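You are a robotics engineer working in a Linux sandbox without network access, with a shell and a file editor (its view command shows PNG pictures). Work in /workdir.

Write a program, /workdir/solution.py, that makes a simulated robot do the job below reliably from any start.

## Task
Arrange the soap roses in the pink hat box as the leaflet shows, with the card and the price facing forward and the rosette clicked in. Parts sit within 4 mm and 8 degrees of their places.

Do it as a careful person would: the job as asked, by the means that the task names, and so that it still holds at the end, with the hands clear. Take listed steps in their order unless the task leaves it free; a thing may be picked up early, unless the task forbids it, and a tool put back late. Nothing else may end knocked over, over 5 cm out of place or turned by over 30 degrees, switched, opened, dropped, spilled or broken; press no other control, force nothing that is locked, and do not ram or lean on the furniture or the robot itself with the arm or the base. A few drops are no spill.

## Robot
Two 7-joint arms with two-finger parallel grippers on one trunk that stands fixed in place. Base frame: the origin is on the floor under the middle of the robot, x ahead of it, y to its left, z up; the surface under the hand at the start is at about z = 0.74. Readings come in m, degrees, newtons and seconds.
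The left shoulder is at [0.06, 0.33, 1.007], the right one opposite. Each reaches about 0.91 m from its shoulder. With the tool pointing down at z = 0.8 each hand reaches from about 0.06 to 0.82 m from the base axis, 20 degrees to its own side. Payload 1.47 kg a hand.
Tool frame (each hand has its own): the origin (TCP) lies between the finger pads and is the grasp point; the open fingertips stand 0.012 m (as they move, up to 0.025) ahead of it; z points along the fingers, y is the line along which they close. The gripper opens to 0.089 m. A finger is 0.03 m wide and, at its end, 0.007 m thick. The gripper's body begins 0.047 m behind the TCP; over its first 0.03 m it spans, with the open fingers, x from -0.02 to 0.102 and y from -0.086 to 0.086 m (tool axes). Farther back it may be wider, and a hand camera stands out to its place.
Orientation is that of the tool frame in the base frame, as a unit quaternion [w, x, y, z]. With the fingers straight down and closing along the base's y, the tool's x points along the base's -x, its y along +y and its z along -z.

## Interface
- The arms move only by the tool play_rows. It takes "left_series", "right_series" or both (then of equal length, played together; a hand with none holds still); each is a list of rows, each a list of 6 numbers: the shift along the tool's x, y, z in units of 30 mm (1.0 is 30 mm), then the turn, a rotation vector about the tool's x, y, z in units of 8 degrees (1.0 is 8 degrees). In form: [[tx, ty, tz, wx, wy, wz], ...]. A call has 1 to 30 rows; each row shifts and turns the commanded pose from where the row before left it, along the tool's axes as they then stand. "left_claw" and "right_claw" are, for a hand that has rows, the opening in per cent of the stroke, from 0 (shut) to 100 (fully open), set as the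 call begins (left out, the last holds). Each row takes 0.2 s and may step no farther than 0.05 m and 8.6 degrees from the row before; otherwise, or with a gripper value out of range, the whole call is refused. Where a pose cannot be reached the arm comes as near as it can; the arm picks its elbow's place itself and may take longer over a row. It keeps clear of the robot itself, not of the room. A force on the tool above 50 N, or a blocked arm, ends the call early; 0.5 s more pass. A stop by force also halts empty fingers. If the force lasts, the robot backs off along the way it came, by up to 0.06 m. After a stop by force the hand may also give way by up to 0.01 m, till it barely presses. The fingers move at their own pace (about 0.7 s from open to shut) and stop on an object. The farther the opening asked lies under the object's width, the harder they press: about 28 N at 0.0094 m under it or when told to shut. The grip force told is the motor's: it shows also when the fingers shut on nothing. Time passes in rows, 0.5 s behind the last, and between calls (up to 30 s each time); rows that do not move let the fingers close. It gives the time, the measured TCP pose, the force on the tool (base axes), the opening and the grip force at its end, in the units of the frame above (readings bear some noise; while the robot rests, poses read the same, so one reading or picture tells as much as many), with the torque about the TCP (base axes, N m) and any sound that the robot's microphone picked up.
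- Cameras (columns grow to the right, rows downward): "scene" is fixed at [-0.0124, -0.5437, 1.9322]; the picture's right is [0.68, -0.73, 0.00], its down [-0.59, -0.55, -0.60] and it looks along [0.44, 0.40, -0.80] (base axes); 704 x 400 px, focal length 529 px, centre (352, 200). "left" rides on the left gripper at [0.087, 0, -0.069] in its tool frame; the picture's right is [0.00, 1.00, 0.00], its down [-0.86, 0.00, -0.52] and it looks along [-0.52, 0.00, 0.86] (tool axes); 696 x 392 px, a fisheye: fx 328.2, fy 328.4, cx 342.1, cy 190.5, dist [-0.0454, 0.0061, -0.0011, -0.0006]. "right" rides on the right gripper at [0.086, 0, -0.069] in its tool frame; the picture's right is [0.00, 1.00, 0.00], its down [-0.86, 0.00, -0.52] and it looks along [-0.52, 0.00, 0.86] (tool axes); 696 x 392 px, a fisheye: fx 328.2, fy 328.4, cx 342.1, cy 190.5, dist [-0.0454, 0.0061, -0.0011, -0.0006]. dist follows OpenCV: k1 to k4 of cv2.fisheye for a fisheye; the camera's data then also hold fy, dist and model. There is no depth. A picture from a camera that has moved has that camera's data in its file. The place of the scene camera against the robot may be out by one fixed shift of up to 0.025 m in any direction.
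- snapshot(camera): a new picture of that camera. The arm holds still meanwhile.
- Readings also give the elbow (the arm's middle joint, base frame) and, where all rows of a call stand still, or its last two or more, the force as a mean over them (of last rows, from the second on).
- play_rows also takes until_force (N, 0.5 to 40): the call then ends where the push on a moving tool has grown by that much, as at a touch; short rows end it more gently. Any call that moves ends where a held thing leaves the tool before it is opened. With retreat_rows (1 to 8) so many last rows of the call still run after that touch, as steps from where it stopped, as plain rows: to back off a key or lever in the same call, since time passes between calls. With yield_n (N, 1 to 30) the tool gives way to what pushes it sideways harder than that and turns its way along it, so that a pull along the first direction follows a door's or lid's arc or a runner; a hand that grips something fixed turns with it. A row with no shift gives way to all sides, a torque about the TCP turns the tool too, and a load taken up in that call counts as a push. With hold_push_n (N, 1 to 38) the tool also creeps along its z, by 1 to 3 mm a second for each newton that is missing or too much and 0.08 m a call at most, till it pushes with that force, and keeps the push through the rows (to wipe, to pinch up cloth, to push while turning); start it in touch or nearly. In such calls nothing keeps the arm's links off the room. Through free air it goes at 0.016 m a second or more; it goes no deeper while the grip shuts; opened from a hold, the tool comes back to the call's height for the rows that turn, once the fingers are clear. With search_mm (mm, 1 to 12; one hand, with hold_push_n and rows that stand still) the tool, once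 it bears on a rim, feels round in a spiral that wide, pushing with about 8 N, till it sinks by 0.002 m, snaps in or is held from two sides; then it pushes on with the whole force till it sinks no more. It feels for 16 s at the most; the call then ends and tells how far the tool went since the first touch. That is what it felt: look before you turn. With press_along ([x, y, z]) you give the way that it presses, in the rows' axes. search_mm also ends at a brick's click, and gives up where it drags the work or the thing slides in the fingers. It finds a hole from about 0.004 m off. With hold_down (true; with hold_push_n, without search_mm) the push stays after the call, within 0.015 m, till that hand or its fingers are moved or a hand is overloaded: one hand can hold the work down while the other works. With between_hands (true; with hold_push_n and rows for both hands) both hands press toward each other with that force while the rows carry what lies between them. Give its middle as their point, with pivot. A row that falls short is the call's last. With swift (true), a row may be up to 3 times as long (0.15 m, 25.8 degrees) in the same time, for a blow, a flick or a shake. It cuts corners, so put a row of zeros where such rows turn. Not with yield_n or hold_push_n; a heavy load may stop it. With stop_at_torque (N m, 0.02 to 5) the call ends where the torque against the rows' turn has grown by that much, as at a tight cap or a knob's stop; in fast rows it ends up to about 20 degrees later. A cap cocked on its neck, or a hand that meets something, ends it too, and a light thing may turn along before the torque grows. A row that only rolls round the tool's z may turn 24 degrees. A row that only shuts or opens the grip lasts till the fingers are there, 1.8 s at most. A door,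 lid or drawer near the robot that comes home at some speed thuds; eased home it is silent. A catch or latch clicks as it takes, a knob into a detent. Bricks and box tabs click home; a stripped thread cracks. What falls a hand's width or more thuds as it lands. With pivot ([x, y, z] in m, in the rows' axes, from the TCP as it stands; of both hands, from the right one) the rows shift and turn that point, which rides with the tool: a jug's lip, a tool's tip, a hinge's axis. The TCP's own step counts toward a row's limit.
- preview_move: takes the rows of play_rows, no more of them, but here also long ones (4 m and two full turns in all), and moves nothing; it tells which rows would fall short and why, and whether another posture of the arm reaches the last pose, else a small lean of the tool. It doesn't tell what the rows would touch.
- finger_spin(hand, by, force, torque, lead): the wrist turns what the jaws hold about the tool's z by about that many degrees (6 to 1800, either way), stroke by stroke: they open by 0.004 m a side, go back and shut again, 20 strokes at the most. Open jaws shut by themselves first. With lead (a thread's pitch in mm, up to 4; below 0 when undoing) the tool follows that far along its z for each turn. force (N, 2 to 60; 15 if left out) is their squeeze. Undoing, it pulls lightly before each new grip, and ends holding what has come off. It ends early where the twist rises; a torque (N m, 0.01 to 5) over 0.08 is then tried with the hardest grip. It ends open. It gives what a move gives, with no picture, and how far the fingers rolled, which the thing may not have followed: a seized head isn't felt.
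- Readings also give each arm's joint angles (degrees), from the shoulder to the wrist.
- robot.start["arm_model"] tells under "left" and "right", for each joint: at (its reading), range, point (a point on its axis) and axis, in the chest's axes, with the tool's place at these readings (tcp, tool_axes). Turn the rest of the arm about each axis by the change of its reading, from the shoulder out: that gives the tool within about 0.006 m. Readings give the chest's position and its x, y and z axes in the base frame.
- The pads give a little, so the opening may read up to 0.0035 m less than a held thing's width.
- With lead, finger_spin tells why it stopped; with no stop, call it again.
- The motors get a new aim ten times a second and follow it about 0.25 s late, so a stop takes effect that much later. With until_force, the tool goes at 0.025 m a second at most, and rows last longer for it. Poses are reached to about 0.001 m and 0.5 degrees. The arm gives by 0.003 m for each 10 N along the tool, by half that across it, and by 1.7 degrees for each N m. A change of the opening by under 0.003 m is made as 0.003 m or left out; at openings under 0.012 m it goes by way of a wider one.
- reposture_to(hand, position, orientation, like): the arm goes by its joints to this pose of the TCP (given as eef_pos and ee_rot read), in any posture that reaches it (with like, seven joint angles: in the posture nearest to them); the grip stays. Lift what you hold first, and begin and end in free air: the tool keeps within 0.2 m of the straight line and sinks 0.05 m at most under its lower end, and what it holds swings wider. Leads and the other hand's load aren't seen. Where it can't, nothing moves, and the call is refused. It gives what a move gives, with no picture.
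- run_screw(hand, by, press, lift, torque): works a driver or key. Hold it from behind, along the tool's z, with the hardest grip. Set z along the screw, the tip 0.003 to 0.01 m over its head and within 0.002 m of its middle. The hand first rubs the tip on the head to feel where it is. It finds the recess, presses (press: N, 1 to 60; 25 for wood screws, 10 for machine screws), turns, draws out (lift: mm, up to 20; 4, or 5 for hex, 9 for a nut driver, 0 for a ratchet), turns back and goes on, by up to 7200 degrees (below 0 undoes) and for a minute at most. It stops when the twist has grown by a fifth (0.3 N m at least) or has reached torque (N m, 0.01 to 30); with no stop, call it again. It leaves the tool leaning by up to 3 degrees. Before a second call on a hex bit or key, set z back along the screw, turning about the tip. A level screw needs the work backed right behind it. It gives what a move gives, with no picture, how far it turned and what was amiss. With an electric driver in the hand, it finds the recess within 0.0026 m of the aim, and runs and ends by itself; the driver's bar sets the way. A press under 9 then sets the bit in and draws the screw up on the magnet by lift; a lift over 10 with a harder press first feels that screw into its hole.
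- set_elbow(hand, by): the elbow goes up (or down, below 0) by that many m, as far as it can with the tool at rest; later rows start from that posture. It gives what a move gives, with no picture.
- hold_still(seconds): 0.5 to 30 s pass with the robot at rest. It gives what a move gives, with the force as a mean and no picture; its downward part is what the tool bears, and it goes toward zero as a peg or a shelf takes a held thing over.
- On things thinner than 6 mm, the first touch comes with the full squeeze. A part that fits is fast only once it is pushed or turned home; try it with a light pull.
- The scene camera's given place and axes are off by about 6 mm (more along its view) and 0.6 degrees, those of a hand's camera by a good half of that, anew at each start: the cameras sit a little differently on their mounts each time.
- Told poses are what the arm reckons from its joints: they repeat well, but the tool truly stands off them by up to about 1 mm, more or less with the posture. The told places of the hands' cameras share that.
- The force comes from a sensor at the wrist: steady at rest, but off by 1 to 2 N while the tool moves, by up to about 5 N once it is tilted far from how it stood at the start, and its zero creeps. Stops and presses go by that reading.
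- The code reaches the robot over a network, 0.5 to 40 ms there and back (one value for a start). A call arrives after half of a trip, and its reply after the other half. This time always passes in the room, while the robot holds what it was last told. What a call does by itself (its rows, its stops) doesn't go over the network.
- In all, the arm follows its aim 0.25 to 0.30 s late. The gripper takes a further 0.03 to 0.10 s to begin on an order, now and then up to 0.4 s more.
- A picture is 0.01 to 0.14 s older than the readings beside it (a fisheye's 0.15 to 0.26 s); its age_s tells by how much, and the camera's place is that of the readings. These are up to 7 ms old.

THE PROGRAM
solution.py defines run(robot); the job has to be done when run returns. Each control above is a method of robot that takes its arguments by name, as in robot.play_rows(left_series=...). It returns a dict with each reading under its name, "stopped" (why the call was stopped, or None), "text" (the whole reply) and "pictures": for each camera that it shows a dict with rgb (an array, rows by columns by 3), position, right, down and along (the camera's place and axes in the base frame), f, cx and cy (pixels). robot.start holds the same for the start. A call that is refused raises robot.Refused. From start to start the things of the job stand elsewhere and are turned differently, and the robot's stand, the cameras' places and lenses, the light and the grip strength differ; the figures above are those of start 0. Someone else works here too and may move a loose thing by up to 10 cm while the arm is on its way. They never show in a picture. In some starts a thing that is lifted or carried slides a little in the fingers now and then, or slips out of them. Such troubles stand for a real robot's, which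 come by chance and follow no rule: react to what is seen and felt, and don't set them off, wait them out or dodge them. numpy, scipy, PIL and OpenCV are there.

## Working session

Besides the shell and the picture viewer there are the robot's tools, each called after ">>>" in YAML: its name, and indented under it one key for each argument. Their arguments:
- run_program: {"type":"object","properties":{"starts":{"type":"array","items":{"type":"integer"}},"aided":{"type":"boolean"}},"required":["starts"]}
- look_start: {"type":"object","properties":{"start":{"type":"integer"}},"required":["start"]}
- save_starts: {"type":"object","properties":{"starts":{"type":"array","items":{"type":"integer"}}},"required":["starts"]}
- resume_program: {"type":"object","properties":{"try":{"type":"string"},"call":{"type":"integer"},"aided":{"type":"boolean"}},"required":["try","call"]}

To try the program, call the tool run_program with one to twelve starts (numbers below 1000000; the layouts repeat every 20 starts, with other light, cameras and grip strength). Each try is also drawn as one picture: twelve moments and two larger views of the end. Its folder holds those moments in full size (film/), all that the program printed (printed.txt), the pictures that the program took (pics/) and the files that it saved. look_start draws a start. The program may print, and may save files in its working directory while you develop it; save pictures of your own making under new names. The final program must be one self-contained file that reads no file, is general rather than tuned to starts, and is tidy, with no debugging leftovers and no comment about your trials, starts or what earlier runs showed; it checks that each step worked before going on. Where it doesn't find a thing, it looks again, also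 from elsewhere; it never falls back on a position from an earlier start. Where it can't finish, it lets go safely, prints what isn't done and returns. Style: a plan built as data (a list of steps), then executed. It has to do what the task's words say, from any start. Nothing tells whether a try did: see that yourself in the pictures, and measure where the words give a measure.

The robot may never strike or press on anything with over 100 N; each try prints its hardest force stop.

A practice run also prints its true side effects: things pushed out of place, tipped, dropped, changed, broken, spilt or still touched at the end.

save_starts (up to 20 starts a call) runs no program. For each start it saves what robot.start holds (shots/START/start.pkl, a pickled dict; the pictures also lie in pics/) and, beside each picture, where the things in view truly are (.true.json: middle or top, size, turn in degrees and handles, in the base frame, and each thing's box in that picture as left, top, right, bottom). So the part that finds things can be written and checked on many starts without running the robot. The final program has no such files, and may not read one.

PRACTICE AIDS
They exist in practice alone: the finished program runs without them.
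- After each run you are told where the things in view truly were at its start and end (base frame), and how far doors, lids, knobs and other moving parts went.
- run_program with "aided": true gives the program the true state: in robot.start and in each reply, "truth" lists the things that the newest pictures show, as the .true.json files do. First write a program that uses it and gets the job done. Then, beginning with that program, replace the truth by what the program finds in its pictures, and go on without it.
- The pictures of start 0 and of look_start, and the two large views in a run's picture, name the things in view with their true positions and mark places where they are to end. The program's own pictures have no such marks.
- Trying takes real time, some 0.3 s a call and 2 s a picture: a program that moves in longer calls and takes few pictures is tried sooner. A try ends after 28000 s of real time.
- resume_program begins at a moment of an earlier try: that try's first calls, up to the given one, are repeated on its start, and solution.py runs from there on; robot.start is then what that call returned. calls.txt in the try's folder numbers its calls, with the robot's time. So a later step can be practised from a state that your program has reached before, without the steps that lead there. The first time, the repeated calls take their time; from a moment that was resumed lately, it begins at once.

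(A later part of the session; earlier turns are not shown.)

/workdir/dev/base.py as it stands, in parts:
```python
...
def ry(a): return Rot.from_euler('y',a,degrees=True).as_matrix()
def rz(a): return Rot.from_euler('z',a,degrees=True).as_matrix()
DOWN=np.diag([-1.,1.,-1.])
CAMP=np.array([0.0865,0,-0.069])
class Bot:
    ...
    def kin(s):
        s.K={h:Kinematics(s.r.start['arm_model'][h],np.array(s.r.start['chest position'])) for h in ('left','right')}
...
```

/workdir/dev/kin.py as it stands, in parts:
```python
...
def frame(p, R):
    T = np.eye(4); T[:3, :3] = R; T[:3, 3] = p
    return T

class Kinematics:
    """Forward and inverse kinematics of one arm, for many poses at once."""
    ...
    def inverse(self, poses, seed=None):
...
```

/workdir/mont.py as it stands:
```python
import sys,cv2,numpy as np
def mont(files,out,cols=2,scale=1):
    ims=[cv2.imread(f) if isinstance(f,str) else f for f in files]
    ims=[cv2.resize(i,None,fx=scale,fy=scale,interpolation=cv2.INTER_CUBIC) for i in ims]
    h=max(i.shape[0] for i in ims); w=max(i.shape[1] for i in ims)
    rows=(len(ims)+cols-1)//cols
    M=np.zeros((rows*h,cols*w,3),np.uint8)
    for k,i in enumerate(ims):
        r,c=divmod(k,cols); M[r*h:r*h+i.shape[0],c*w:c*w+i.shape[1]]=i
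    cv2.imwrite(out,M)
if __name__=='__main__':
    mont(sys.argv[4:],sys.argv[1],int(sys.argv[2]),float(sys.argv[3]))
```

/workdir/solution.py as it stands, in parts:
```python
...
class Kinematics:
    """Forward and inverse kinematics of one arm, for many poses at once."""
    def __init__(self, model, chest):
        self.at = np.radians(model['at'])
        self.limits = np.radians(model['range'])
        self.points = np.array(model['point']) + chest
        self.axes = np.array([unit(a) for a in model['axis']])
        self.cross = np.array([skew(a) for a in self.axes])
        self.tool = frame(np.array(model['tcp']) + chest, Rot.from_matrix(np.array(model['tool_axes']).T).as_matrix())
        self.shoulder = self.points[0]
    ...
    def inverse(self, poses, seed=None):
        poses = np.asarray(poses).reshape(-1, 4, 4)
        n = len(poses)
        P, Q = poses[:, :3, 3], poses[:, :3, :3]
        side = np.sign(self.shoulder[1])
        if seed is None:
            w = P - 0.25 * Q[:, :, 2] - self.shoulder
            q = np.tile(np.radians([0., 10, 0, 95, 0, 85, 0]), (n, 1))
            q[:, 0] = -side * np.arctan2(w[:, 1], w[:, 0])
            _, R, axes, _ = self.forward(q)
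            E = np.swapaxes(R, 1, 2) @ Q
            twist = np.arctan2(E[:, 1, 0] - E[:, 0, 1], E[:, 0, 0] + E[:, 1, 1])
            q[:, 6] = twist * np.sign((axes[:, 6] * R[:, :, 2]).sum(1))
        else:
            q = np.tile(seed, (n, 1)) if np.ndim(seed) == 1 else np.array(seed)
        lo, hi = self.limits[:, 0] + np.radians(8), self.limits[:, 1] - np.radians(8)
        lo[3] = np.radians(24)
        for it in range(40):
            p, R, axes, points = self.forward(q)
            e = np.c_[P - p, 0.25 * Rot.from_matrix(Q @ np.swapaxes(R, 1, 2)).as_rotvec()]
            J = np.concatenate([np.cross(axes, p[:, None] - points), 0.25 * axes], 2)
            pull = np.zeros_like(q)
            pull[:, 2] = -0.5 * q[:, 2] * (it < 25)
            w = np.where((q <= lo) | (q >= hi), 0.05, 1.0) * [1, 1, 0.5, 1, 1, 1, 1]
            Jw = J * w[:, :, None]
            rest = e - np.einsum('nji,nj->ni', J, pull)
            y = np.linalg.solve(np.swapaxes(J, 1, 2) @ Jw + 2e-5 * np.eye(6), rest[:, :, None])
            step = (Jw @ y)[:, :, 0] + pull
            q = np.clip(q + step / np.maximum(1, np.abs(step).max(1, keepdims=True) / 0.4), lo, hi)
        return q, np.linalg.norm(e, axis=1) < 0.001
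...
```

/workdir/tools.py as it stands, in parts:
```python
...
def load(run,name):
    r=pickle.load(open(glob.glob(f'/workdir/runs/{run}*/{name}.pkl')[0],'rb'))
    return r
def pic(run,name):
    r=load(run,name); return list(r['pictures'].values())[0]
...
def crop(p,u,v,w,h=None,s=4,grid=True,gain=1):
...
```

>>> resume_program:
  try: "010_start6"
  call: 80
  aided: true

```text
start 6: the program ran to its end; ended at 117 s after 22 calls; force stops 0; side effects: none; picture: runs/011_start6/film.png
truly, at the start (base frame, m): pink hat box middle [0.406, -0.007, 0.781], turned 78.0 degrees; green foam riser middle [0.399, -0.374, 0.769], turned -166.0 degrees; pink soap rose middle [0.534, -0.212, 0.767], turned 82.0 degrees; cream soap rose middle [0.339, 0.21, 0.759], turned 163.0 degrees; pink soap rose middle [0.699, 0.224, 0.789], turned -90.0 degrees; cream soap rose middle [0.788, 0.237, 0.759], turned -125.0 degrees; pink soap rose middle [0.648, 0.052, 0.759], turned 55.0 degrees; cream soap rose middle [0.572, 0.379, 0.759], turned -176.0 degrees; pink soap rose middle [0.792, 0.335, 0.759], turned -84.0 degrees; cream soap rose middle [0.632, 0.157, 0.789], turned -90.0 degrees; pink soap rose middle [0.568, -0.41, 0.759], turned 21.0 degrees; cream soap rose middle [0.673, 0.372, 0.759], turned 122.0 degrees; red soap rose middle [0.391, 0.321, 0.759], turned -39.0 degrees; red soap rose middle [0.494, 0.422, 0.759], turned -153.0 degrees; red soap rose middle [0.643, -0.07, 0.759], turned -143.0 degrees; red soap rose middle [0.701, 0.158, 0.789], turned -90.0 degrees
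truly, at the end (base frame, m): pink hat box middle [0.44, -0.007, 0.781], turned -90.0 degrees; green foam riser middle [0.447, -0.007, 0.839], turned -162.0 degrees; pink soap rose middle [0.534, -0.212, 0.767], turned 82.0 degrees; cream soap rose middle [0.339, 0.21, 0.759], turned 163.0 degrees; pink soap rose middle [0.699, 0.224, 0.789], turned -90.0 degrees; cream soap rose middle [0.788, 0.237, 0.759], turned -125.0 degrees; pink soap rose middle [0.648, 0.052, 0.759], turned 55.0 degrees; cream soap rose middle [0.572, 0.379, 0.759], turned -176.0 degrees; pink soap rose middle [0.792, 0.335, 0.759], turned -84.0 degrees; cream soap rose middle [0.632, 0.157, 0.789], turned -90.0 degrees; pink soap rose middle [0.568, -0.41, 0.759], turned 21.0 degrees; cream soap rose middle [0.673, 0.372, 0.759], turned 122.0 degrees; red soap rose middle [0.391, 0.321, 0.759], turned -39.0 degrees; red soap rose middle [0.494, 0.422, 0.759], turned -153.0 degrees; red soap rose middle [0.643, -0.07, 0.759], turned -143.0 degrees; red soap rose middle [0.701, 0.158, 0.789], turned -90.0 degrees
joint angles': [34.1, -20.8, 0.9, 161.9, 72.6, 28.0, 71.8], 'left_elbow': [0.014, 0.36, 1.2998], 'right_eef_pos': [0.3477, 0.0329, 0.8519], 'right_ee_rot': [-0.001, 1.0, -0.003, 0.0], 'right_wrist_force': [0.4, 0.2, 0.4], 'right_moment': [-0.02, 0.03, 0.01], 'right_grip_width': 0.0, 'right_grasp_force': 21.9, 'right_joint angles': [48.2, 7.9, 3.5, 127.9, -0.7, 44.2, 52.4], 'right_elbow': [0.1188, -0.2589, 1.2901], "right joints allow a turn about the tool's z of": [120.0, -230.0], 'chest position': [0.0001, -0.0001, 1.007], 'chest axes': [[1.0, 0.0, 0.0], [0.0, 1.0, 0.0], [0.0, 0.0, 1.0]], 'stopped in row 1 (right hand)': "the force on the tool changed by as much as was asked; the commanded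 pose now lies on the row's line, as far along as the tool got"}
STOP stopped in row 1 (right hand): the force on the tool changed by as much as was asked; the commanded pose now lies on the row's line, as far along as the tool got
right err [ 0.6  0.4 10.9] [-0.4581  0.2296 -0.2381] [48.1, 8.2, 3.6, 127.3, -0.8, 44.9, 52.6] [0.0, 0.0, 0.5] 0.0
0]]
stopped in row 1 (right hand): the force on the tool changed by as much as was asked; the commanded pose now lies on the row's line, as far along as the tool got
{'stopped': "stopped in row 1 (right hand): the force on the tool changed by as much as was asked; the commanded pose now lies on the row's line, as far along as the tool got", 't': 115.9, 'left_eef_pos': [0.3355, 0.0815, 0.8751], 'left_ee_rot': [0.256, 0.605, 0.723, -0.214], 'left_wrist_force': [0.2, -0.3, -1.5], 'left_moment': [-0.1, -0.02, 0.01], 'left_grip_width': 0.0889, 'left_grasp_force': 0.0, 'left_joint angles': [34.1, -20.8, 0.9, 161.9, 72.6, 28.1, 71.8], 'left_elbow': [0.014, 0.36, 1.2998], 'right_eef_pos': [0.3475, 0.0331, 0.8519], 'right_ee_rot': [0.004, 1.0, -0.003, -0.002], 'right_wrist_force': [0.0, 0.0, 0.5], 'right_moment': [-0.03, 0.01, 0.0], 'right_grip_width': 0.0, 'right_grasp_force': 21.9, 'right_joint angles': [48.1, 8.2, 3.6, 127.3, -0.8, 44.9, 52.6], 'right_elbow': [0.12, -0.2579, 1.2889], "right joints allow a turn about the tool's z of": [120.0, -230.0], 'chest position': [0.0001, -0.0001, 1.007], 'chest axes': [[1.0, 0.0, 0.0], [0.0, 1.0, 0.0], [0.0, 0.0, 1.0]], 'stopped in row 1 (right hand)': "the force on the tool changed by as much as was asked; the commanded pose now lies on the row's line, as far along as the tool got"}
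right err [-0.6 -0.7 -0.3] [ 0.229  -0.2294  0.2203] [47.9, 4.4, 3.8, 126.6, -0.4, 48.8, 51.8] [0.3, 0.0, 0.1] 0.0
```

```bash
cd /workdir && grep -v "^{" runs/011*/printed.txt | cut -c1-220; cat > /tmp/a.py <<'E'
import sys; sys.path.insert(0,'/workdir')
from tools import *
ims=[cv2.rotate(crop(pic('011',n),340,200,140,140,s=3,gain=2,grid=False),cv2.ROTATE_180) for n in ('b0','b1','b2','b3','b4_6','b4_10','b4_15','b4_22','b5')]
mont(ims,'v/a.png',3,1)
E
python3 /tmp/a.py
```

```text
claw 0.02 0.02 0.2 [0.7, 0.1, 3.2]
right err [ 0.2 -0.9 -0.7] [0.1247 0.4562 0.1045] [45.4, 10.3, 2.4, 118.6, 8.8, 58.4, 42.8] [0.1, -0.1, 0.1] 0.02
right err [0.2 0.9 0.5] [ 0.1146 -0.0001 -0.1235] [48.7, 5.3, 3.0, 126.2, -0.3, 48.5, 52.1] [0.3, 0.3, 0.1] 0.02
claw 0 0.0 22.3 [0.1, 0.3, 0.3]
STOP stopped in row 1 (right hand): the force on the tool changed by as much as was asked; the commanded pose now lies on the row's line, as far along as the tool got
right err [0.8 0.  4.2] [ 0.1146 -0.0001 -0.1235] [48.4, 7.8, 3.1, 127.8, -0.5, 44.4, 52.1] [0.3, 0.1, 0.7] 0.0
STOP stopped in row 1 (right hand): the force on the tool changed by as much as was asked; the commanded pose now lies on the row's line, as far along as the tool got
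right err [ 0.6 -0.2 11.4] [ 0.1146 -0.0001 -0.1235] [48.4, 7.8, 3.2, 128.0, -0.6, 44.2, 52.3] [0.2, 0.0, -0.2] 0.0
001, 1.0]]
heard: snap
stopped in row 1 (right hand): the force on the tool changed by as much as was asked; the commanded pose now lies on the row's line, as far along as the tool got
STOP stopped in row 1 (right hand): the force on the tool changed by as much as was asked; the commanded pose now lies on the row's line, as far along as the tool got
right err [ 0.9  0.3 10.9] [-0.3436  0.2295 -0.2381] [48.3, 8.2, 3.3, 127.3, -0.8, 44.9, 52.5] [0.1, 0.2, 0.6] 0.0
0]]
stopped in row 1 (right hand): the force on the tool changed by as much as was asked; the commanded pose now lies on the row's line, as far along as the tool got
STOP stopped in row 1 (right hand): the force on the tool changed by as much as was asked; the commanded pose now lies on the row's line, as far along as the tool got
right err [ 0.8  0.2 10.9] [ 0.1146 -0.0001 -0.2381] [48.2, 7.9, 3.5, 127.9, -0.7, 44.2, 52.4] [0.4, 0.2, 0.4] 0.0
0]]
stopped in row 1 (right hand): the force on the tool changed by as much as was asked; the commanded pose now lies on the row's line, as far along as the tool got
STOP stopped in row 1 (right hand): the force on the tool changed by as much as was asked; the commanded pose now lies on the row's line, as far along as the tool got
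right err [ 0.6  0.4 10.9] [-0.4581  0.2296 -0.2381] [48.1, 8.2, 3.6, 127.3, -0.8, 44.9, 52.6] [0.0, 0.0, 0.5] 0.0
0]]
stopped in row 1 (right hand): the force on the tool changed by as much as was asked; the commanded pose now lies on the row's line, as far along as the tool got
right err [-0.6 -0.7 -0.3] [ 0.229  -0.2294  0.2203] [47.9, 4.4, 3.8, 126.6, -0.4, 48.8, 51.8] [0.3, 0.0, 0.1] 0.0
```

View /workdir/v/a.png

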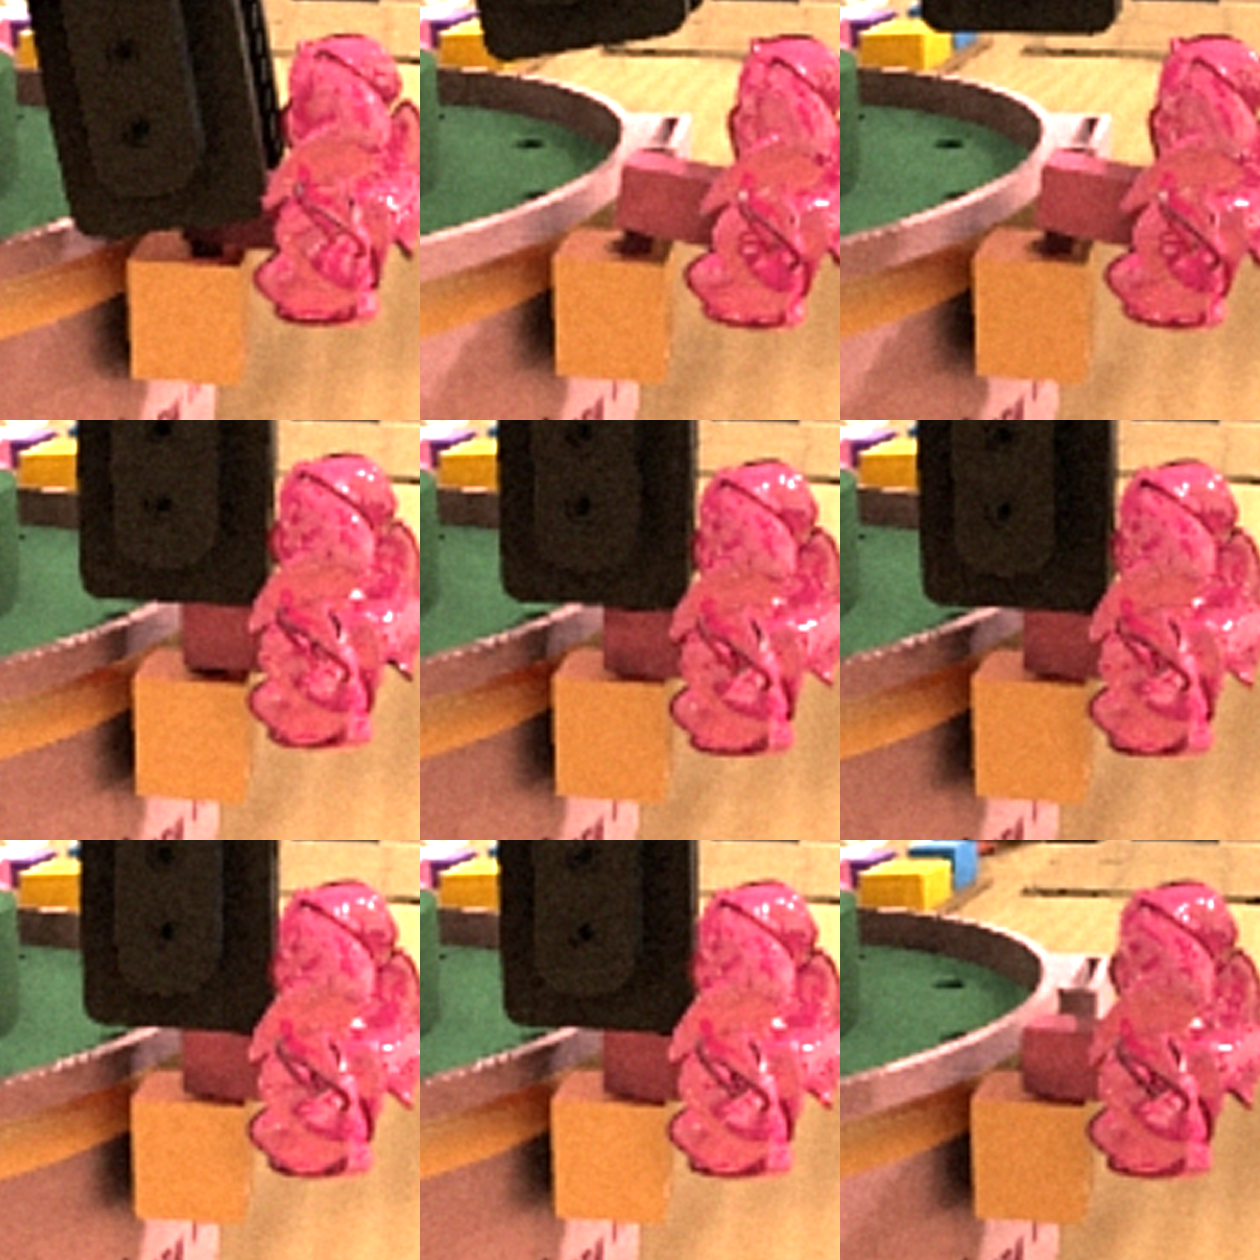

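```bash
cd /workdir
grep "^{" runs/011*/printed.txt | head -1 | cut -c1-300; grep -o "'heard[^,]*," runs/011*/printed.txt; ls runs/011*/pics | head; python3 - <<'E'
import sys; sys.path.insert(0,'/workdir')
from tools import *
for n in ('b5r','b5'):
    r=load('011',n); print(r.keys()); 
    for t in r['truth']: print(t)
    p=list(r['pictures'].values())[0]; print({k:v for k,v in p.items() if k!='rgb'})
for n in ('ros0','ros1','c1','p1'):
    r=load('009',n)
    for t in r['truth']:
        if 'rose' not in t['name'] or 'bow' in t['name']: print(n,t)
d=pickle.load(open('shots/0/start.pkl','rb')); print(d['arm_model']['left'])
E
cat > /tmp/lay.py <<'E'
import json,cv2,numpy as np,glob
from mont import mont
ims=[]
for s in range(20):
    T=json.load(open(f'/workdir/shots/{s}/pics/000_scene.true.json')) if glob.glob(f'/workdir/shots/{s}/pics/000_scene.true.json') else None
    if s==0: print(str(T)[:600])
E
cd /workdir && PYTHONPATH=. python3 /tmp/lay.py; ls shots/0 shots/0/pics
```

```text
{'stopped': "stopped in row 1 (right hand): the force on the tool changed by as much as was asked; the commanded pose now lies on the row's line, as far along as the tool got", 't': 112.2, 'left_eef_pos': [0.3355, 0.0813, 0.8751], 'left_ee_rot': [0.256, 0.605, 0.723, -0.214], 'left_wrist_force': [0.
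'heard': 'snap',
099_left.json
099_left.png
103_left.json
103_left.png
105_left.json
105_left.png
106_right.json
106_right.png
109_left.json
109_left.png
dict_keys(['stopped', 'text', 'taken', 'truth', 'pictures'])
{'name': 'pink hat box', 'centre': [0.44, -0.007, 0.781], 'size': [0.197, 0.211, 0.082], 'yaw': -90.0, 'tilt': 0, 'foot_top_z': [0.74, 0.822]}
{'name': 'green foam riser', 'centre': [0.447, -0.007, 0.839], 'size': [0.103, 0.104, 0.058], 'yaw': -162.0, 'tilt': 0, 'foot_top_z': [0.81, 0.868]}
{'name': 'pink soap rose', 'centre': [0.534, -0.212, 0.767], 'size': [0.04, 0.039, 0.082], 'yaw': 82.0, 'tilt': 90, 'foot_top_z': [0.748, 0.787]}
{'name': 'cream soap rose', 'centre': [0.339, 0.21, 0.759], 'size': [0.04, 0.039, 0.082], 'yaw': 163.0, 'tilt': 90, 'foot_top_z': [0.74, 0.779]}
{'name': 'pink soap rose', 'centre': [0.699, 0.224, 0.789], 'size': [0.04, 0.039, 0.082], 'yaw': -90.0, 'tilt': 2, 'foot_top_z': [0.747, 0.831]}
{'name': 'cream soap rose', 'centre': [0.788, 0.237, 0.759], 'size': [0.04, 0.039, 0.082], 'yaw': -125.0, 'tilt': 90, 'foot_top_z': [0.74, 0.779]}
{'name': 'pink soap rose', 'centre': [0.648, 0.052, 0.759], 'size': [0.04, 0.039, 0.082], 'yaw': 55.0, 'tilt': 90, 'foot_top_z': [0.74, 0.779]}
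{'name': 'cream soap rose', 'centre': [0.572, 0.379, 0.759], 'size': [0.04, 0.039, 0.082], 'yaw': -176.0, 'tilt': 90, 'foot_top_z': [0.74, 0.779]}
{'name': 'pink soap rose', 'centre': [0.792, 0.335, 0.759], 'size': [0.04, 0.039, 0.082], 'yaw': -84.0, 'tilt': 90, 'foot_top_z': [0.74, 0.779]}
{'name': 'pink soap rose', 'centre': [0.568, -0.41, 0.759], 'size': [0.04, 0.039, 0.082], 'yaw': 21.0, 'tilt': 90, 'foot_top_z': [0.74, 0.779]}
{'name': 'red soap rose', 'centre': [0.391, 0.321, 0.759], 'size': [0.04, 0.039, 0.082], 'yaw': -39.0, 'tilt': 90, 'foot_top_z': [0.74, 0.779]}
{'name': 'red soap rose', 'centre': [0.494, 0.422, 0.759], 'size': [0.04, 0.039, 0.082], 'yaw': -153.0, 'tilt': 90, 'foot_top_z': [0.74, 0.779]}
{'name': 'red soap rose', 'centre': [0.643, -0.07, 0.759], 'size': [0.04, 0.039, 0.082], 'yaw': -143.0, 'tilt': 90, 'foot_top_z': [0.74, 0.779]}
{'name': 'red soap rose', 'centre': [0.701, 0.158, 0.789], 'size': [0.04, 0.039, 0.082], 'yaw': -90.0, 'tilt': 3, 'foot_top_z': [0.747, 0.831]}
{'name': 'red soap rose', 'centre': [0.653, -0.194, 0.767], 'size': [0.04, 0.039, 0.082], 'yaw': 95.0, 'tilt': 90, 'foot_top_z': [0.748, 0.787]}
{'name': 'greeting card pick', 'centre': [0.645, -0.312, 0.805], 'size': [0.056, 0.004, 0.115], 'yaw': -85.0, 'tilt': 4, 'foot_top_z': [0.746, 0.865]}
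{'position': array([0.4316, 0.0319, 0.9525]), 'right': array([ 0.0037, -1.    , -0.0032]), 'down': array([-0.8571, -0.0048,  0.5151]), 'along': array([-0.5151,  0.0008, -0.8571]), 'f': 328.2, 'cx': 342.1, 'cy': 190.5, 'fy': 328.4, 'dist': array([-0.0454,  0.0061, -0.0011, -0.0006]), 'model': 'fisheye', 'age_s': 0.225}
dict_keys(['stopped', 'text', 'taken', 'truth', 'pictures'])
{'name': 'pink hat box', 'centre': [0.44, -0.007, 0.781], 'size': [0.197, 0.211, 0.082], 'yaw': -90.0, 'tilt': 0, 'foot_top_z': [0.74, 0.822]}
{'name': 'green foam riser', 'centre': [0.447, -0.007, 0.839], 'size': [0.103, 0.104, 0.058], 'yaw': -162.0, 'tilt': 0, 'foot_top_z': [0.81, 0.868]}
{'name': 'pink soap rose', 'centre': [0.534, -0.212, 0.767], 'size': [0.04, 0.039, 0.082], 'yaw': 82.0, 'tilt': 90, 'foot_top_z': [0.748, 0.787]}
{'name': 'cream soap rose', 'centre': [0.339, 0.21, 0.759], 'size': [0.04, 0.039, 0.082], 'yaw': 163.0, 'tilt': 90, 'foot_top_z': [0.74, 0.779]}
{'name': 'pink soap rose', 'centre': [0.699, 0.224, 0.789], 'size': [0.04, 0.039, 0.082], 'yaw': -90.0, 'tilt': 2, 'foot_top_z': [0.747, 0.831]}
{'name': 'cream soap rose', 'centre': [0.788, 0.237, 0.759], 'size': [0.04, 0.039, 0.082], 'yaw': -125.0, 'tilt': 90, 'foot_top_z': [0.74, 0.779]}
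{'name': 'pink soap rose', 'centre': [0.648, 0.052, 0.759], 'size': [0.04, 0.039, 0.082], 'yaw': 55.0, 'tilt': 90, 'foot_top_z': [0.74, 0.779]}
{'name': 'cream soap rose', 'centre': [0.572, 0.379, 0.759], 'size': [0.04, 0.039, 0.082], 'yaw': -176.0, 'tilt': 90, 'foot_top_z': [0.74, 0.779]}
{'name': 'pink soap rose', 'centre': [0.792, 0.335, 0.759], 'size': [0.04, 0.039, 0.082], 'yaw': -84.0, 'tilt': 90, 'foot_top_z': [0.74, 0.779]}
{'name': 'pink soap rose', 'centre': [0.568, -0.41, 0.759], 'size': [0.04, 0.039, 0.082], 'yaw': 21.0, 'tilt': 90, 'foot_top_z': [0.74, 0.779]}
{'name': 'red soap rose', 'centre': [0.391, 0.321, 0.759], 'size': [0.04, 0.039, 0.082], 'yaw': -39.0, 'tilt': 90, 'foot_top_z': [0.74, 0.779]}
{'name': 'red soap rose', 'centre': [0.494, 0.422, 0.759], 'size': [0.04, 0.039, 0.082], 'yaw': -153.0, 'tilt': 90, 'foot_top_z': [0.74, 0.779]}
{'name': 'red soap rose', 'centre': [0.643, -0.07, 0.759], 'size': [0.04, 0.039, 0.082], 'yaw': -143.0, 'tilt': 90, 'foot_top_z': [0.74, 0.779]}
{'name': 'red soap rose', 'centre': [0.701, 0.158, 0.789], 'size': [0.04, 0.039, 0.082], 'yaw': -90.0, 'tilt': 3, 'foot_top_z': [0.747, 0.831]}
{'name': 'red soap rose', 'centre': [0.653, -0.194, 0.767], 'size': [0.04, 0.039, 0.082], 'yaw': 95.0, 'tilt': 90, 'foot_top_z': [0.748, 0.787]}
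{'name': 'greeting card pick', 'centre': [0.645, -0.312, 0.805], 'size': [0.056, 0.004, 0.115], 'yaw': -85.0, 'tilt': 4, 'foot_top_z': [0.746, 0.865]}
{'position': array([0.3149, 0.1895, 0.875 ]), 'right': array([ 0.9844,  0.1757, -0.0011]), 'down': array([ 0.0607, -0.3343,  0.9406]), 'along': array([ 0.165 , -0.926 , -0.3397]), 'f': 328.2, 'cx': 342.1, 'cy': 190.5, 'fy': 328.4, 'dist': array([-0.0454,  0.0061, -0.0011, -0.0006]), 'model': 'fisheye', 'age_s': 0.213}
ros0 {'name': 'pink hat box', 'centre': [0.442, -0.007, 0.781], 'size': [0.197, 0.211, 0.082], 'yaw': -90.0, 'tilt': 0, 'foot_top_z': [0.74, 0.822]}
ros0 {'name': 'green foam riser', 'centre': [0.448, -0.007, 0.839], 'size': [0.103, 0.104, 0.058], 'yaw': -162.0, 'tilt': 0, 'foot_top_z': [0.81, 0.868]}
ros1 {'name': 'pink hat box', 'centre': [0.442, -0.007, 0.781], 'size': [0.197, 0.211, 0.082], 'yaw': -90.0, 'tilt': 0, 'foot_top_z': [0.74, 0.822]}
ros1 {'name': 'green foam riser', 'centre': [0.448, -0.007, 0.839], 'size': [0.103, 0.104, 0.058], 'yaw': -162.0, 'tilt': 0, 'foot_top_z': [0.81, 0.868]}
c1 {'name': 'pink hat box', 'centre': [0.442, -0.007, 0.781], 'size': [0.197, 0.211, 0.082], 'yaw': -90.0, 'tilt': 0, 'foot_top_z': [0.74, 0.822]}
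c1 {'name': 'green foam riser', 'centre': [0.449, -0.007, 0.839], 'size': [0.103, 0.104, 0.058], 'yaw': -162.0, 'tilt': 0, 'foot_top_z': [0.81, 0.868]}
p1 {'name': 'pink hat box', 'centre': [0.441, -0.007, 0.781], 'size': [0.197, 0.211, 0.082], 'yaw': -90.0, 'tilt': 0, 'foot_top_z': [0.74, 0.822]}
p1 {'name': 'green foam riser', 'centre': [0.448, -0.007, 0.839], 'size': [0.103, 0.104, 0.058], 'yaw': -162.0, 'tilt': 0, 'foot_top_z': [0.81, 0.868]}
{'at': [73.4, -48.78, -45.73, 124.56, -32.61, 93.4, -142.75], 'range': [[-175.0, 175.0], [-116.0, 118.0], [-175.0, 175.0], [-3.0, 181.0], [-175.0, 175.0], [-95.0, 178.0], [-175.0, 175.0]], 'point': [[0.06, 0.33, 0.0], [0.06, 0.33, 0.0], [-0.003, 0.5412, 0.1931], [0.04, 0.5288, 0.2206], [0.3345, 0.3577, 0.3059], [0.3345, 0.3577, 0.3059], [0.395, 0.3117, 0.2088]], 'axis': [[0.0, 0.0, -1.0], [0.9583, 0.2857, 0.0], [0.2149, -0.7208, -0.6589], [0.5342, 0.6516, -0.5386], [-0.7952, 0.6035, -0.0586], [0.6046, 0.7965, -0.0008], [0.001, 0.0002, 1.0]], 'slides': [False, False, False, False, False, False, False], 'tcp': [0.3948, 0.3117, 0.059], 'tool_axes': [[-1.0, -0.001, 0.001], [-0.001, 1.0, -0.0002], [-0.001, -0.0002, -1.0]]}
shots/0:
pics
start.pkl

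shots/0/pics:
000_left.json
000_left.png
000_left.true.json
000_right.json
000_right.png
000_right.true.json
000_scene.json
000_scene.png
000_scene.true.jsonTraceback (most recent call last):
  File "/tmp/lay.py", line 1, in <module>
    import json,cv2,numpy as np,glob
ModuleNotFoundError: No module named 'cv2'
```

```bash
cd /workdir && echo $PYTHONPATH && cat > /tmp/lay.py <<'E'
import sys; sys.path.insert(0,'/workdir')
import json,cv2,numpy as np,glob
from mont import mont
ims=[]
for s in range(20):
    T={}
    for f in glob.glob(f'/workdir/shots/{s}/pics/*.true.json'):
        d=json.load(open(f)); d=d if isinstance(d,list) else d.get('things',d)
        for t in d:
            c=t.get('centre') or t.get('middle')
            T[(t['name'],tuple(c))]=t
    im=np.full((260,380,3),60,np.uint8)
    P=lambda x,y:(int(190-y*300),int(260-(x-0.15)*300))
    for (n,c),t in T.items():
        if 'box' in n:
            cv2.circle(im,P(*c[:2]),30,(200,150,255),1); a=np.radians(t['yaw']-90); cv2.line(im,P(*c[:2]),P(c[0]+.11*np.cos(a),c[1]+.11*np.sin(a)),(200,150,255))
        elif 'riser' in n: cv2.circle(im,P(*c[:2]),15,(0,200,0),1)
        elif 'soap rose' in n:
            col={'r':(0,0,255),'p':(200,100,255),'c':(200,240,255)}[n[0]]
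            if t['tilt']<30: cv2.circle(im,P(*c[:2]),6,col,1)
            else:
                a=np.radians(t['yaw']+90); u=np.array([np.cos(a),np.sin(a)]); c2=np.array(c[:2])
                cv2.circle(im,P(*(c2-.024*u)),6,col,-1); cv2.line(im,P(*c2),P(*(c2+.041*u)),(0,255,0))
        else: cv2.putText(im,n[0],P(*c[:2]),0,0.4,(255,255,0))
    cv2.line(im,P(.19,.6),P(.19,-.6),(128,128,128)); cv2.putText(im,str(s),(3,14),0,0.5,(255,255,255)); cv2.drawMarker(im,P(.5,0),(255,255,255),0,5)
    cv2.rectangle(im,(0,0),(379,259),(0,0,0)); ims.append(im)
mont(ims,'/workdir/v/a.png',4,1)
E
python3 /tmp/lay.py
```

```text
(no output)
```

View /workdir/v/a.png

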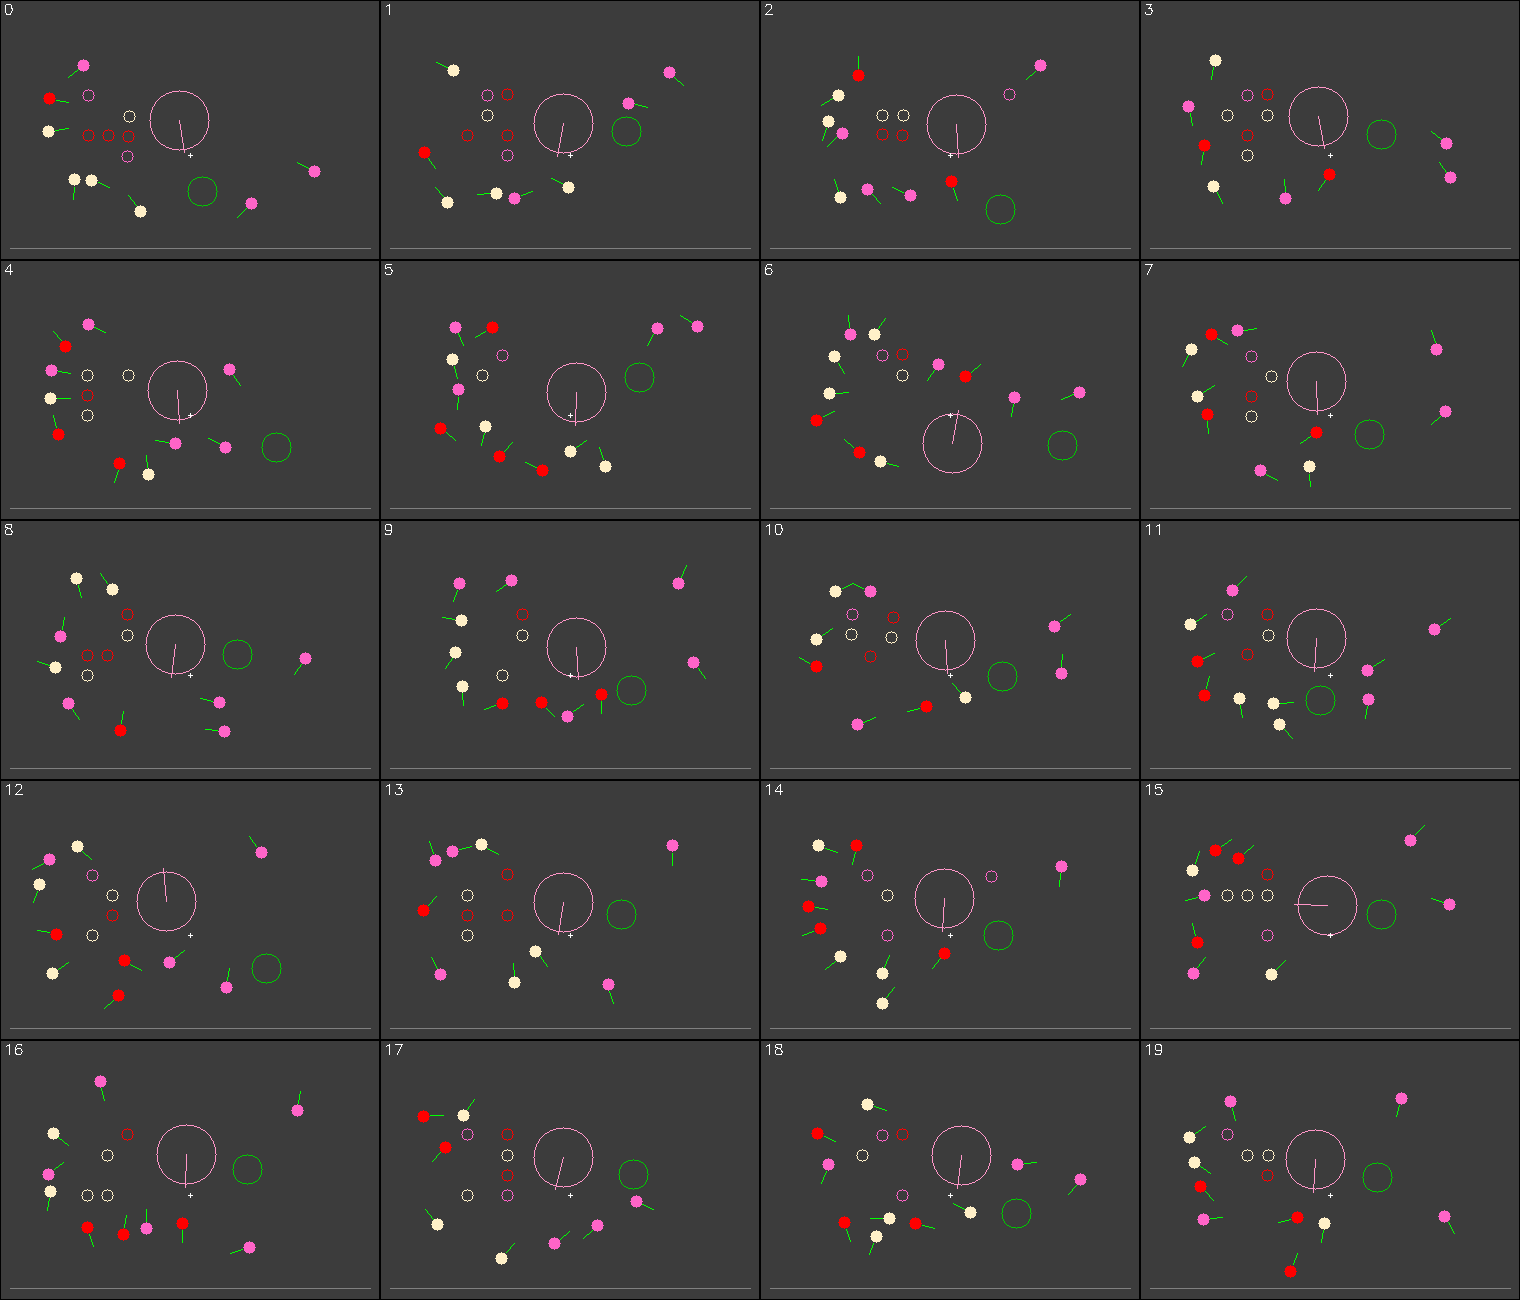

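```bash
cd /workdir
cat > /tmp/r.py <<'E'
exec(open('/workdir/dev/base.py').read()); exec(open('/workdir/dev/kin.py').read())
d=pickle.load(open('/workdir/shots/0/start.pkl','rb'))
K={h:Kinematics(d['arm_model'][h],np.array(d['chest position'])) for h in ('left','right')}
Z=np.array([0,0,1.])
for c in ([.63,.04],[.61,-.01],[.66,.08]):
  print(c)
  for k in (0,1,9,2,8):
    a=np.radians(36*k); p=np.r_[c,0]+[.0775*np.cos(a),.0775*np.sin(a),.92]
    out=[]
    for h in K:
        for g in (0,10,20,30):
            T=[frame(p,rz(y)@DOWN@ry(s*g)) for y in range(0,360,15) for s in (1,-1)]
            q,ok=K[h].inverse(T); out.append(int(ok.sum()))
    print(k,out)
for h,s in (('left',1),('right',-1)):
  for x,y in ((.38,.12),(.38,.40),(.58,.44),(.76,.40),(.74,.13),(.56,.16)):
    R=rz(180)@ry(31.1)@DOWN
    q,ok=K[h].inverse([frame(np.array([x,s*y,1.10])-R@CAMP,R)]); print(h,x,y,ok,np.degrees(q[0]).round(),R@np.array([-0.517,0,0.856]))
E
python3 /tmp/r.py
```

```text
[0.63, 0.04]
0 [0, 22, 24, 24, 0, 5, 18, 18]
1 [48, 32, 28, 28, 0, 0, 14, 18]
9 [0, 20, 22, 22, 0, 22, 22, 22]
2 [48, 48, 38, 32, 0, 10, 16, 20]
8 [48, 26, 26, 26, 48, 40, 30, 28]
[0.61, -0.01]
0 [0, 22, 22, 22, 46, 24, 24, 24]
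1 [48, 32, 28, 26, 0, 22, 22, 22]
9 [0, 18, 20, 22, 48, 36, 28, 28]
2 [48, 48, 38, 32, 48, 28, 24, 24]
8 [0, 24, 24, 24, 48, 48, 40, 32]
[0.66, 0.08]
0 [0, 18, 20, 22, 0, 0, 1, 14]
1 [48, 28, 26, 26, 0, 0, 0, 10]
9 [0, 16, 20, 20, 0, 0, 14, 18]
2 [48, 48, 34, 30, 0, 0, 4, 12]
8 [46, 24, 24, 24, 0, 22, 22, 22]
left 0.38 0.12 [ True] [ 48. -41.  -0. 156. -31.  48.  65.] [-0.0005  0.     -1.    ]
left 0.38 0.4 [ True] [-20. -67.   0. 169.  14.  49. -27.] [-0.0005  0.     -1.    ]
left 0.58 0.44 [ True] [-14. -14.  -0. 139.  17.  26. -27.] [-0.0005  0.     -1.    ]
left 0.76 0.4 [ True] [ -7.  17.   0. 102.   7.  30. -12.] [-0.0005  0.     -1.    ]
left 0.74 0.13 [ True] [ 19.  19.  -0.  98. -18.  34.  32.] [-0.0005  0.     -1.    ]
left 0.56 0.16 [ True] [ 23. -14.   0. 138. -24.  29.  41.] [-0.0005  0.     -1.    ]
right 0.38 0.12 [ True] [ 48. -41.  -0. 156. -31.  48.  65.] [-0.0005  0.     -1.    ]
right 0.38 0.4 [ True] [-20. -67.   0. 169.  14.  49. -27.] [-0.0005  0.     -1.    ]
right 0.58 0.44 [ True] [-14. -14.  -0. 139.  17.  26. -27.] [-0.0005  0.     -1.    ]
right 0.76 0.4 [ True] [ -7.  17.   0. 102.   7.  30. -12.] [-0.0005  0.     -1.    ]
right 0.74 0.13 [ True] [ 19.  19.  -0.  98. -18.  34.  32.] [-0.0005  0.     -1.    ]
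right 0.56 0.16 [ True] [ 23. -14.   0. 137. -24.  29.  41.] [-0.0005  0.     -1.    ]
```

```bash
mkdir -p /workdir/src && cd /workdir/src && cat > 10_geo.py <<'E'
import itertools
from dataclasses import dataclass, field
from functools import cached_property

import cv2
import numpy as np
from scipy import ndimage
from scipy.optimize import least_squares, minimize
from scipy.spatial.transform import Rotation

X, Y, Z = np.eye(3)


# ---------------------------------------------------------------- geometry

def norm(v):
    return np.linalg.norm(v, axis=-1)


def unit(v):
    v = np.asarray(v, float)
    return v / (norm(v)[..., None] + 1e-12)


def heading(degrees):
    a = np.radians(degrees)
    return np.stack([np.cos(a), np.sin(a), np.zeros_like(a)], -1)


def azimuth(v):
    return np.degrees(np.arctan2(v[..., 1], v[..., 0]))


def wrap(degrees, period=360):
    return (degrees + period / 2) % period - period / 2


def angle(a, b):
    return np.degrees(np.arccos(np.clip((unit(a) * unit(b)).sum(-1), -1, 1)))


def turn(axis, degrees):
    return Rotation.from_rotvec(unit(axis) * np.radians(degrees)).as_matrix()


def axes(z, x):
    """The rotation with this z axis whose x axis is nearest to the given one."""
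    z = unit(z)
    x = unit(x - z * (z @ x))
    return np.column_stack([x, np.cross(z, x), z])


def frame(p=(0, 0, 0), R=np.eye(3)):
    T = np.eye(4)
    T[:3, :3], T[:3, 3] = R, p
    return T


def inverse(T):
    return frame(-T[:3, :3].T @ T[:3, 3], T[:3, :3].T)


def carry(T, points):
    """Points given in the frame T (or in each of many frames), in the outer frame."""
    points = np.asarray(points, float)
    if T.ndim == 2:
        return points @ T[:3, :3].T + T[:3, 3]
    return points @ np.swapaxes(T[:, :3, :3], 1, 2) + T[:, None, :3, 3]


def shifted(T, by):
    return frame(T[:3, 3] + by, T[:3, :3])


def nudged(T, x):
    """T shifted by x[:3] and turned by the rotation vector x[3:], both in its own axes."""
    return T @ frame(x[:3], Rotation.from_rotvec(x[3:6]).as_matrix())


def ring(radius, count, z=0.0, first=0.0):
    return radius * heading(first + np.arange(count) * 360 / count) + z * Z


def grid(*ranges):
    return np.array(list(itertools.product(*ranges)), float)


class Kinematics:
    """Forward and inverse kinematics of one arm, for many poses at once."""

    def __init__(self, model, chest):
        self.at = np.radians(model['at'])
        self.low, self.high = np.radians(model['range']).T + np.radians([[8], [-8]])
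        self.low[3] = np.radians(24)
        self.points = np.array(model['point']) + chest
        self.axes = unit(model['axis'])
        self.cross = np.array([np.cross(np.eye(3), a) for a in self.axes])
        tool_axes = Rotation.from_matrix(np.array(model['tool_axes']).T).as_matrix()
        self.tool = frame(np.array(model['tcp']) + chest, tool_axes)
        self.shoulder = self.points[0]

    def forward(self, q):
        """The tool's poses, the joints' axes and a point on each of them."""
        n = len(q)
        T = np.tile(np.eye(4), (n, 1, 1))
        R, t = T[:, :3, :3], T[:, :3, 3]
        directions, points = np.empty((n, 7, 3)), np.empty((n, 7, 3))
        for j, K in enumerate(self.cross):
            directions[:, j], points[:, j] = R @ self.axes[j], R @ self.points[j] + t
            a = (q[:, j] - self.at[j])[:, None, None]
            R = R @ (np.eye(3) + np.sin(a) * K + (1 - np.cos(a)) * (K @ K))
            t = points[:, j] - R @ self.points[j]
        T[:, :3, :3], T[:, :3, 3] = R, t
        return T @ self.tool, directions, points

    def follow(self, poses, q, swing=None, steps=20):
        """Joint angles for the poses, reached from q, and which of them are reached."""
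        for step in range(steps):
            T, directions, points = self.forward(q)
            spin = Rotation.from_matrix(poses[:, :3, :3] @ np.swapaxes(T[:, :3, :3], 1, 2))
            error = np.c_[poses[:, :3, 3] - T[:, :3, 3], 0.25 * spin.as_rotvec()]
            J = np.concatenate([np.cross(directions, T[:, None, :3, 3] - points), 0.25 * directions], 2)
            pull = np.zeros_like(q)
            if swing is not None and step < steps - 10:
                pull[:, 2] = 0.5 * (swing - q[:, 2])
            ease = np.where((q <= self.low) | (q >= self.high), 0.05, 1.0) * [1, 1, 0.5, 1, 1, 1, 1]
            Jw = J * ease[:, :, None]
            rest = error - np.einsum('nji,nj->ni', J, pull)
            move = Jw @ np.linalg.solve(np.swapaxes(J, 1, 2) @ Jw + 2e-5 * np.eye(6), rest[:, :, None])
            move = move[:, :, 0] + pull
            move /= np.maximum(1, np.abs(move).max(1, keepdims=True) / 0.4)
            q = np.clip(q + move, self.low, self.high)
        return q, norm(error) < 0.001

    def solve(self, poses):
        """Joint angles for the poses, with the elbow as high as may be, and which are reached."""
        poses = np.asarray(poses).reshape(-1, 4, 4)
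        best, done = np.zeros((len(poses), 7)), np.zeros(len(poses), bool)
        wrist = poses[:, :3, 3] - 0.25 * poses[:, :3, 2] - self.shoulder
        for swing in np.radians([0, 35, -35]):
            todo = np.flatnonzero(~done & (norm(wrist) < 0.76))
            if not len(todo):
                break
            q = np.tile(np.radians([0.0, 10, 0, 95, 0, 85, 0]), (len(todo), 1))
            q[:, 0] = -np.sign(self.shoulder[1]) * np.radians(azimuth(wrist[todo]))
            T, directions, _ = self.forward(q)
            E = np.swapaxes(T[:, :3, :3], 1, 2) @ poses[todo, :3, :3]
            twist = np.arctan2(E[:, 1, 0] - E[:, 0, 1], E[:, 0, 0] + E[:, 1, 1])
            q[:, 6] = twist * np.sign((directions[:, 6] * T[:, :3, 2]).sum(1))
            best[todo], done[todo] = self.follow(poses[todo], q, swing, 32)
        return best, done
E
cat > ../dev/f1.py <<'E'
import pickle
def quat(R):
    x,y,z,w=Rotation.from_matrix(R).as_quat(); return [float(w),float(x),float(y),float(z)]
CAM=frame([0.0865,0,-0.069],axes([-0.517,0,0.856],Y))
def run(robot):
    st=robot.start
    K={h:Kinematics(st['arm_model'][h],np.array(st['chest position'])) for h in ('left','right')}
    log={'start':{k:v for k,v in st.items()},'views':[]}
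    def go(h,T):
        q,ok=K[h].solve([T])
        if not ok[0]: print('no ik',T[:3,3]); return False
        try: r=robot.reposture_to(hand=h,position=[float(x) for x in T[:3,3]],orientation=quat(T[:3,:3]),like=[float(x) for x in np.degrees(q[0])])
        except robot.Refused as e: print('refused',h,T[:3,3],e); return False
        if r['stopped']: print(r['stopped'])
        return True
    def view(h,T,tag):
        if go(h,T):
            a=robot.hold_still(seconds=0.5); r=robot.snapshot(camera=h)
            log['views'].append(dict(hand=h,tag=tag,reading={k:v for k,v in a.items() if k not in ('text','truth')},pic=r['pictures'][h],truth=r['truth'])); return r
    def cam(eye,along,right): return frame(eye,axes(along,right))@inverse(CAM)
    park={h:frame([0.33,s*0.45,1.05],axes(-Z,X)) for h,s in (('left',1),('right',-1))}
    go('right',park['right'])
    for h,s in (('left',1),('right',-1)):
        for x,y in ((.40,.40),(.58,.46),(.77,.40),(.75,.13),(.57,.18),(.40,.12)):
            r=view(h,cam([x,s*y,1.09],-Z,-Y),'survey')
        t=[t for t in r['truth'] if 'box' in t['name']][0]; c=np.array(t['centre']); c[2]=0.81
        C=[]
        for az in range(0,360,30):
            for off in (0,20,35):
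                for roll in range(0,360,30):
                    d=-Z*np.cos(np.radians(off))+heading(az)*np.sin(np.radians(off))
                    T=cam(c-0.23*d,d,heading(roll))
                    P=carry(T,[[0,0,0.02],[0.1,0,-0.08],[0,0.08,-0.03],[0,-0.08,-0.03],[0,0,-0.25]])
                    if P[:,0].max()<0.76 and P[:,2].min()>0.89 and T[2,2]<-0.6: C.append(T)
        C=np.array(C); q,ok=K[h].solve(C); ok&=np.abs(q[:,6])<np.radians(140); C,q=C[ok],q[ok]
        pick=[int(np.argmin(q[:,6]))]
        while len(pick)<5:
            D=np.min([norm((C[:,:3,:3]-C[i,:3,:3]).reshape(-1,9)) for i in pick],0); pick.append(int(D.argmax()))
        for i in sorted(pick,key=lambda i:q[i,6]): view(h,C[i],'cal')
        go(h,park[h])
    print('t',log['views'][-1]['reading']['t'],len(log['views']))
    pickle.dump(log,open('log.pkl','wb'))
E
cd .. && cat src/10_geo.py dev/f1.py > solution.py && python3 - <<'E'
exec(open('/workdir/solution.py').read())
d=pickle.load(open('/workdir/shots/0/start.pkl','rb'))
K=Kinematics(d['arm_model']['left'],np.array(d['chest position']))
print(CAM); T=frame([.4,.4,1.09],axes(-Z,-Y))@inverse(CAM); print(T); q,ok=K.solve([T]); print(np.degrees(q),ok)
E
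```

```text
[[ 0.         -0.8559893  -0.51699354  0.0865    ]
 [ 1.          0.          0.          0.        ]
 [ 0.         -0.51699354  0.8559893  -0.069     ]
 [ 0.          0.          0.          1.        ]]
[[ 0.8559893   0.          0.51699354  0.36162948]
 [ 0.         -1.          0.          0.4       ]
 [ 0.51699354  0.         -0.8559893   0.9862168 ]
 [ 0.          0.          0.          1.        ]]
[[-1.79078012e+01 -6.01415790e+01  1.94877361e-02  1.68827772e+02
   1.36903187e+01  4.22450830e+01 -2.56754094e+01]] [ True]
```

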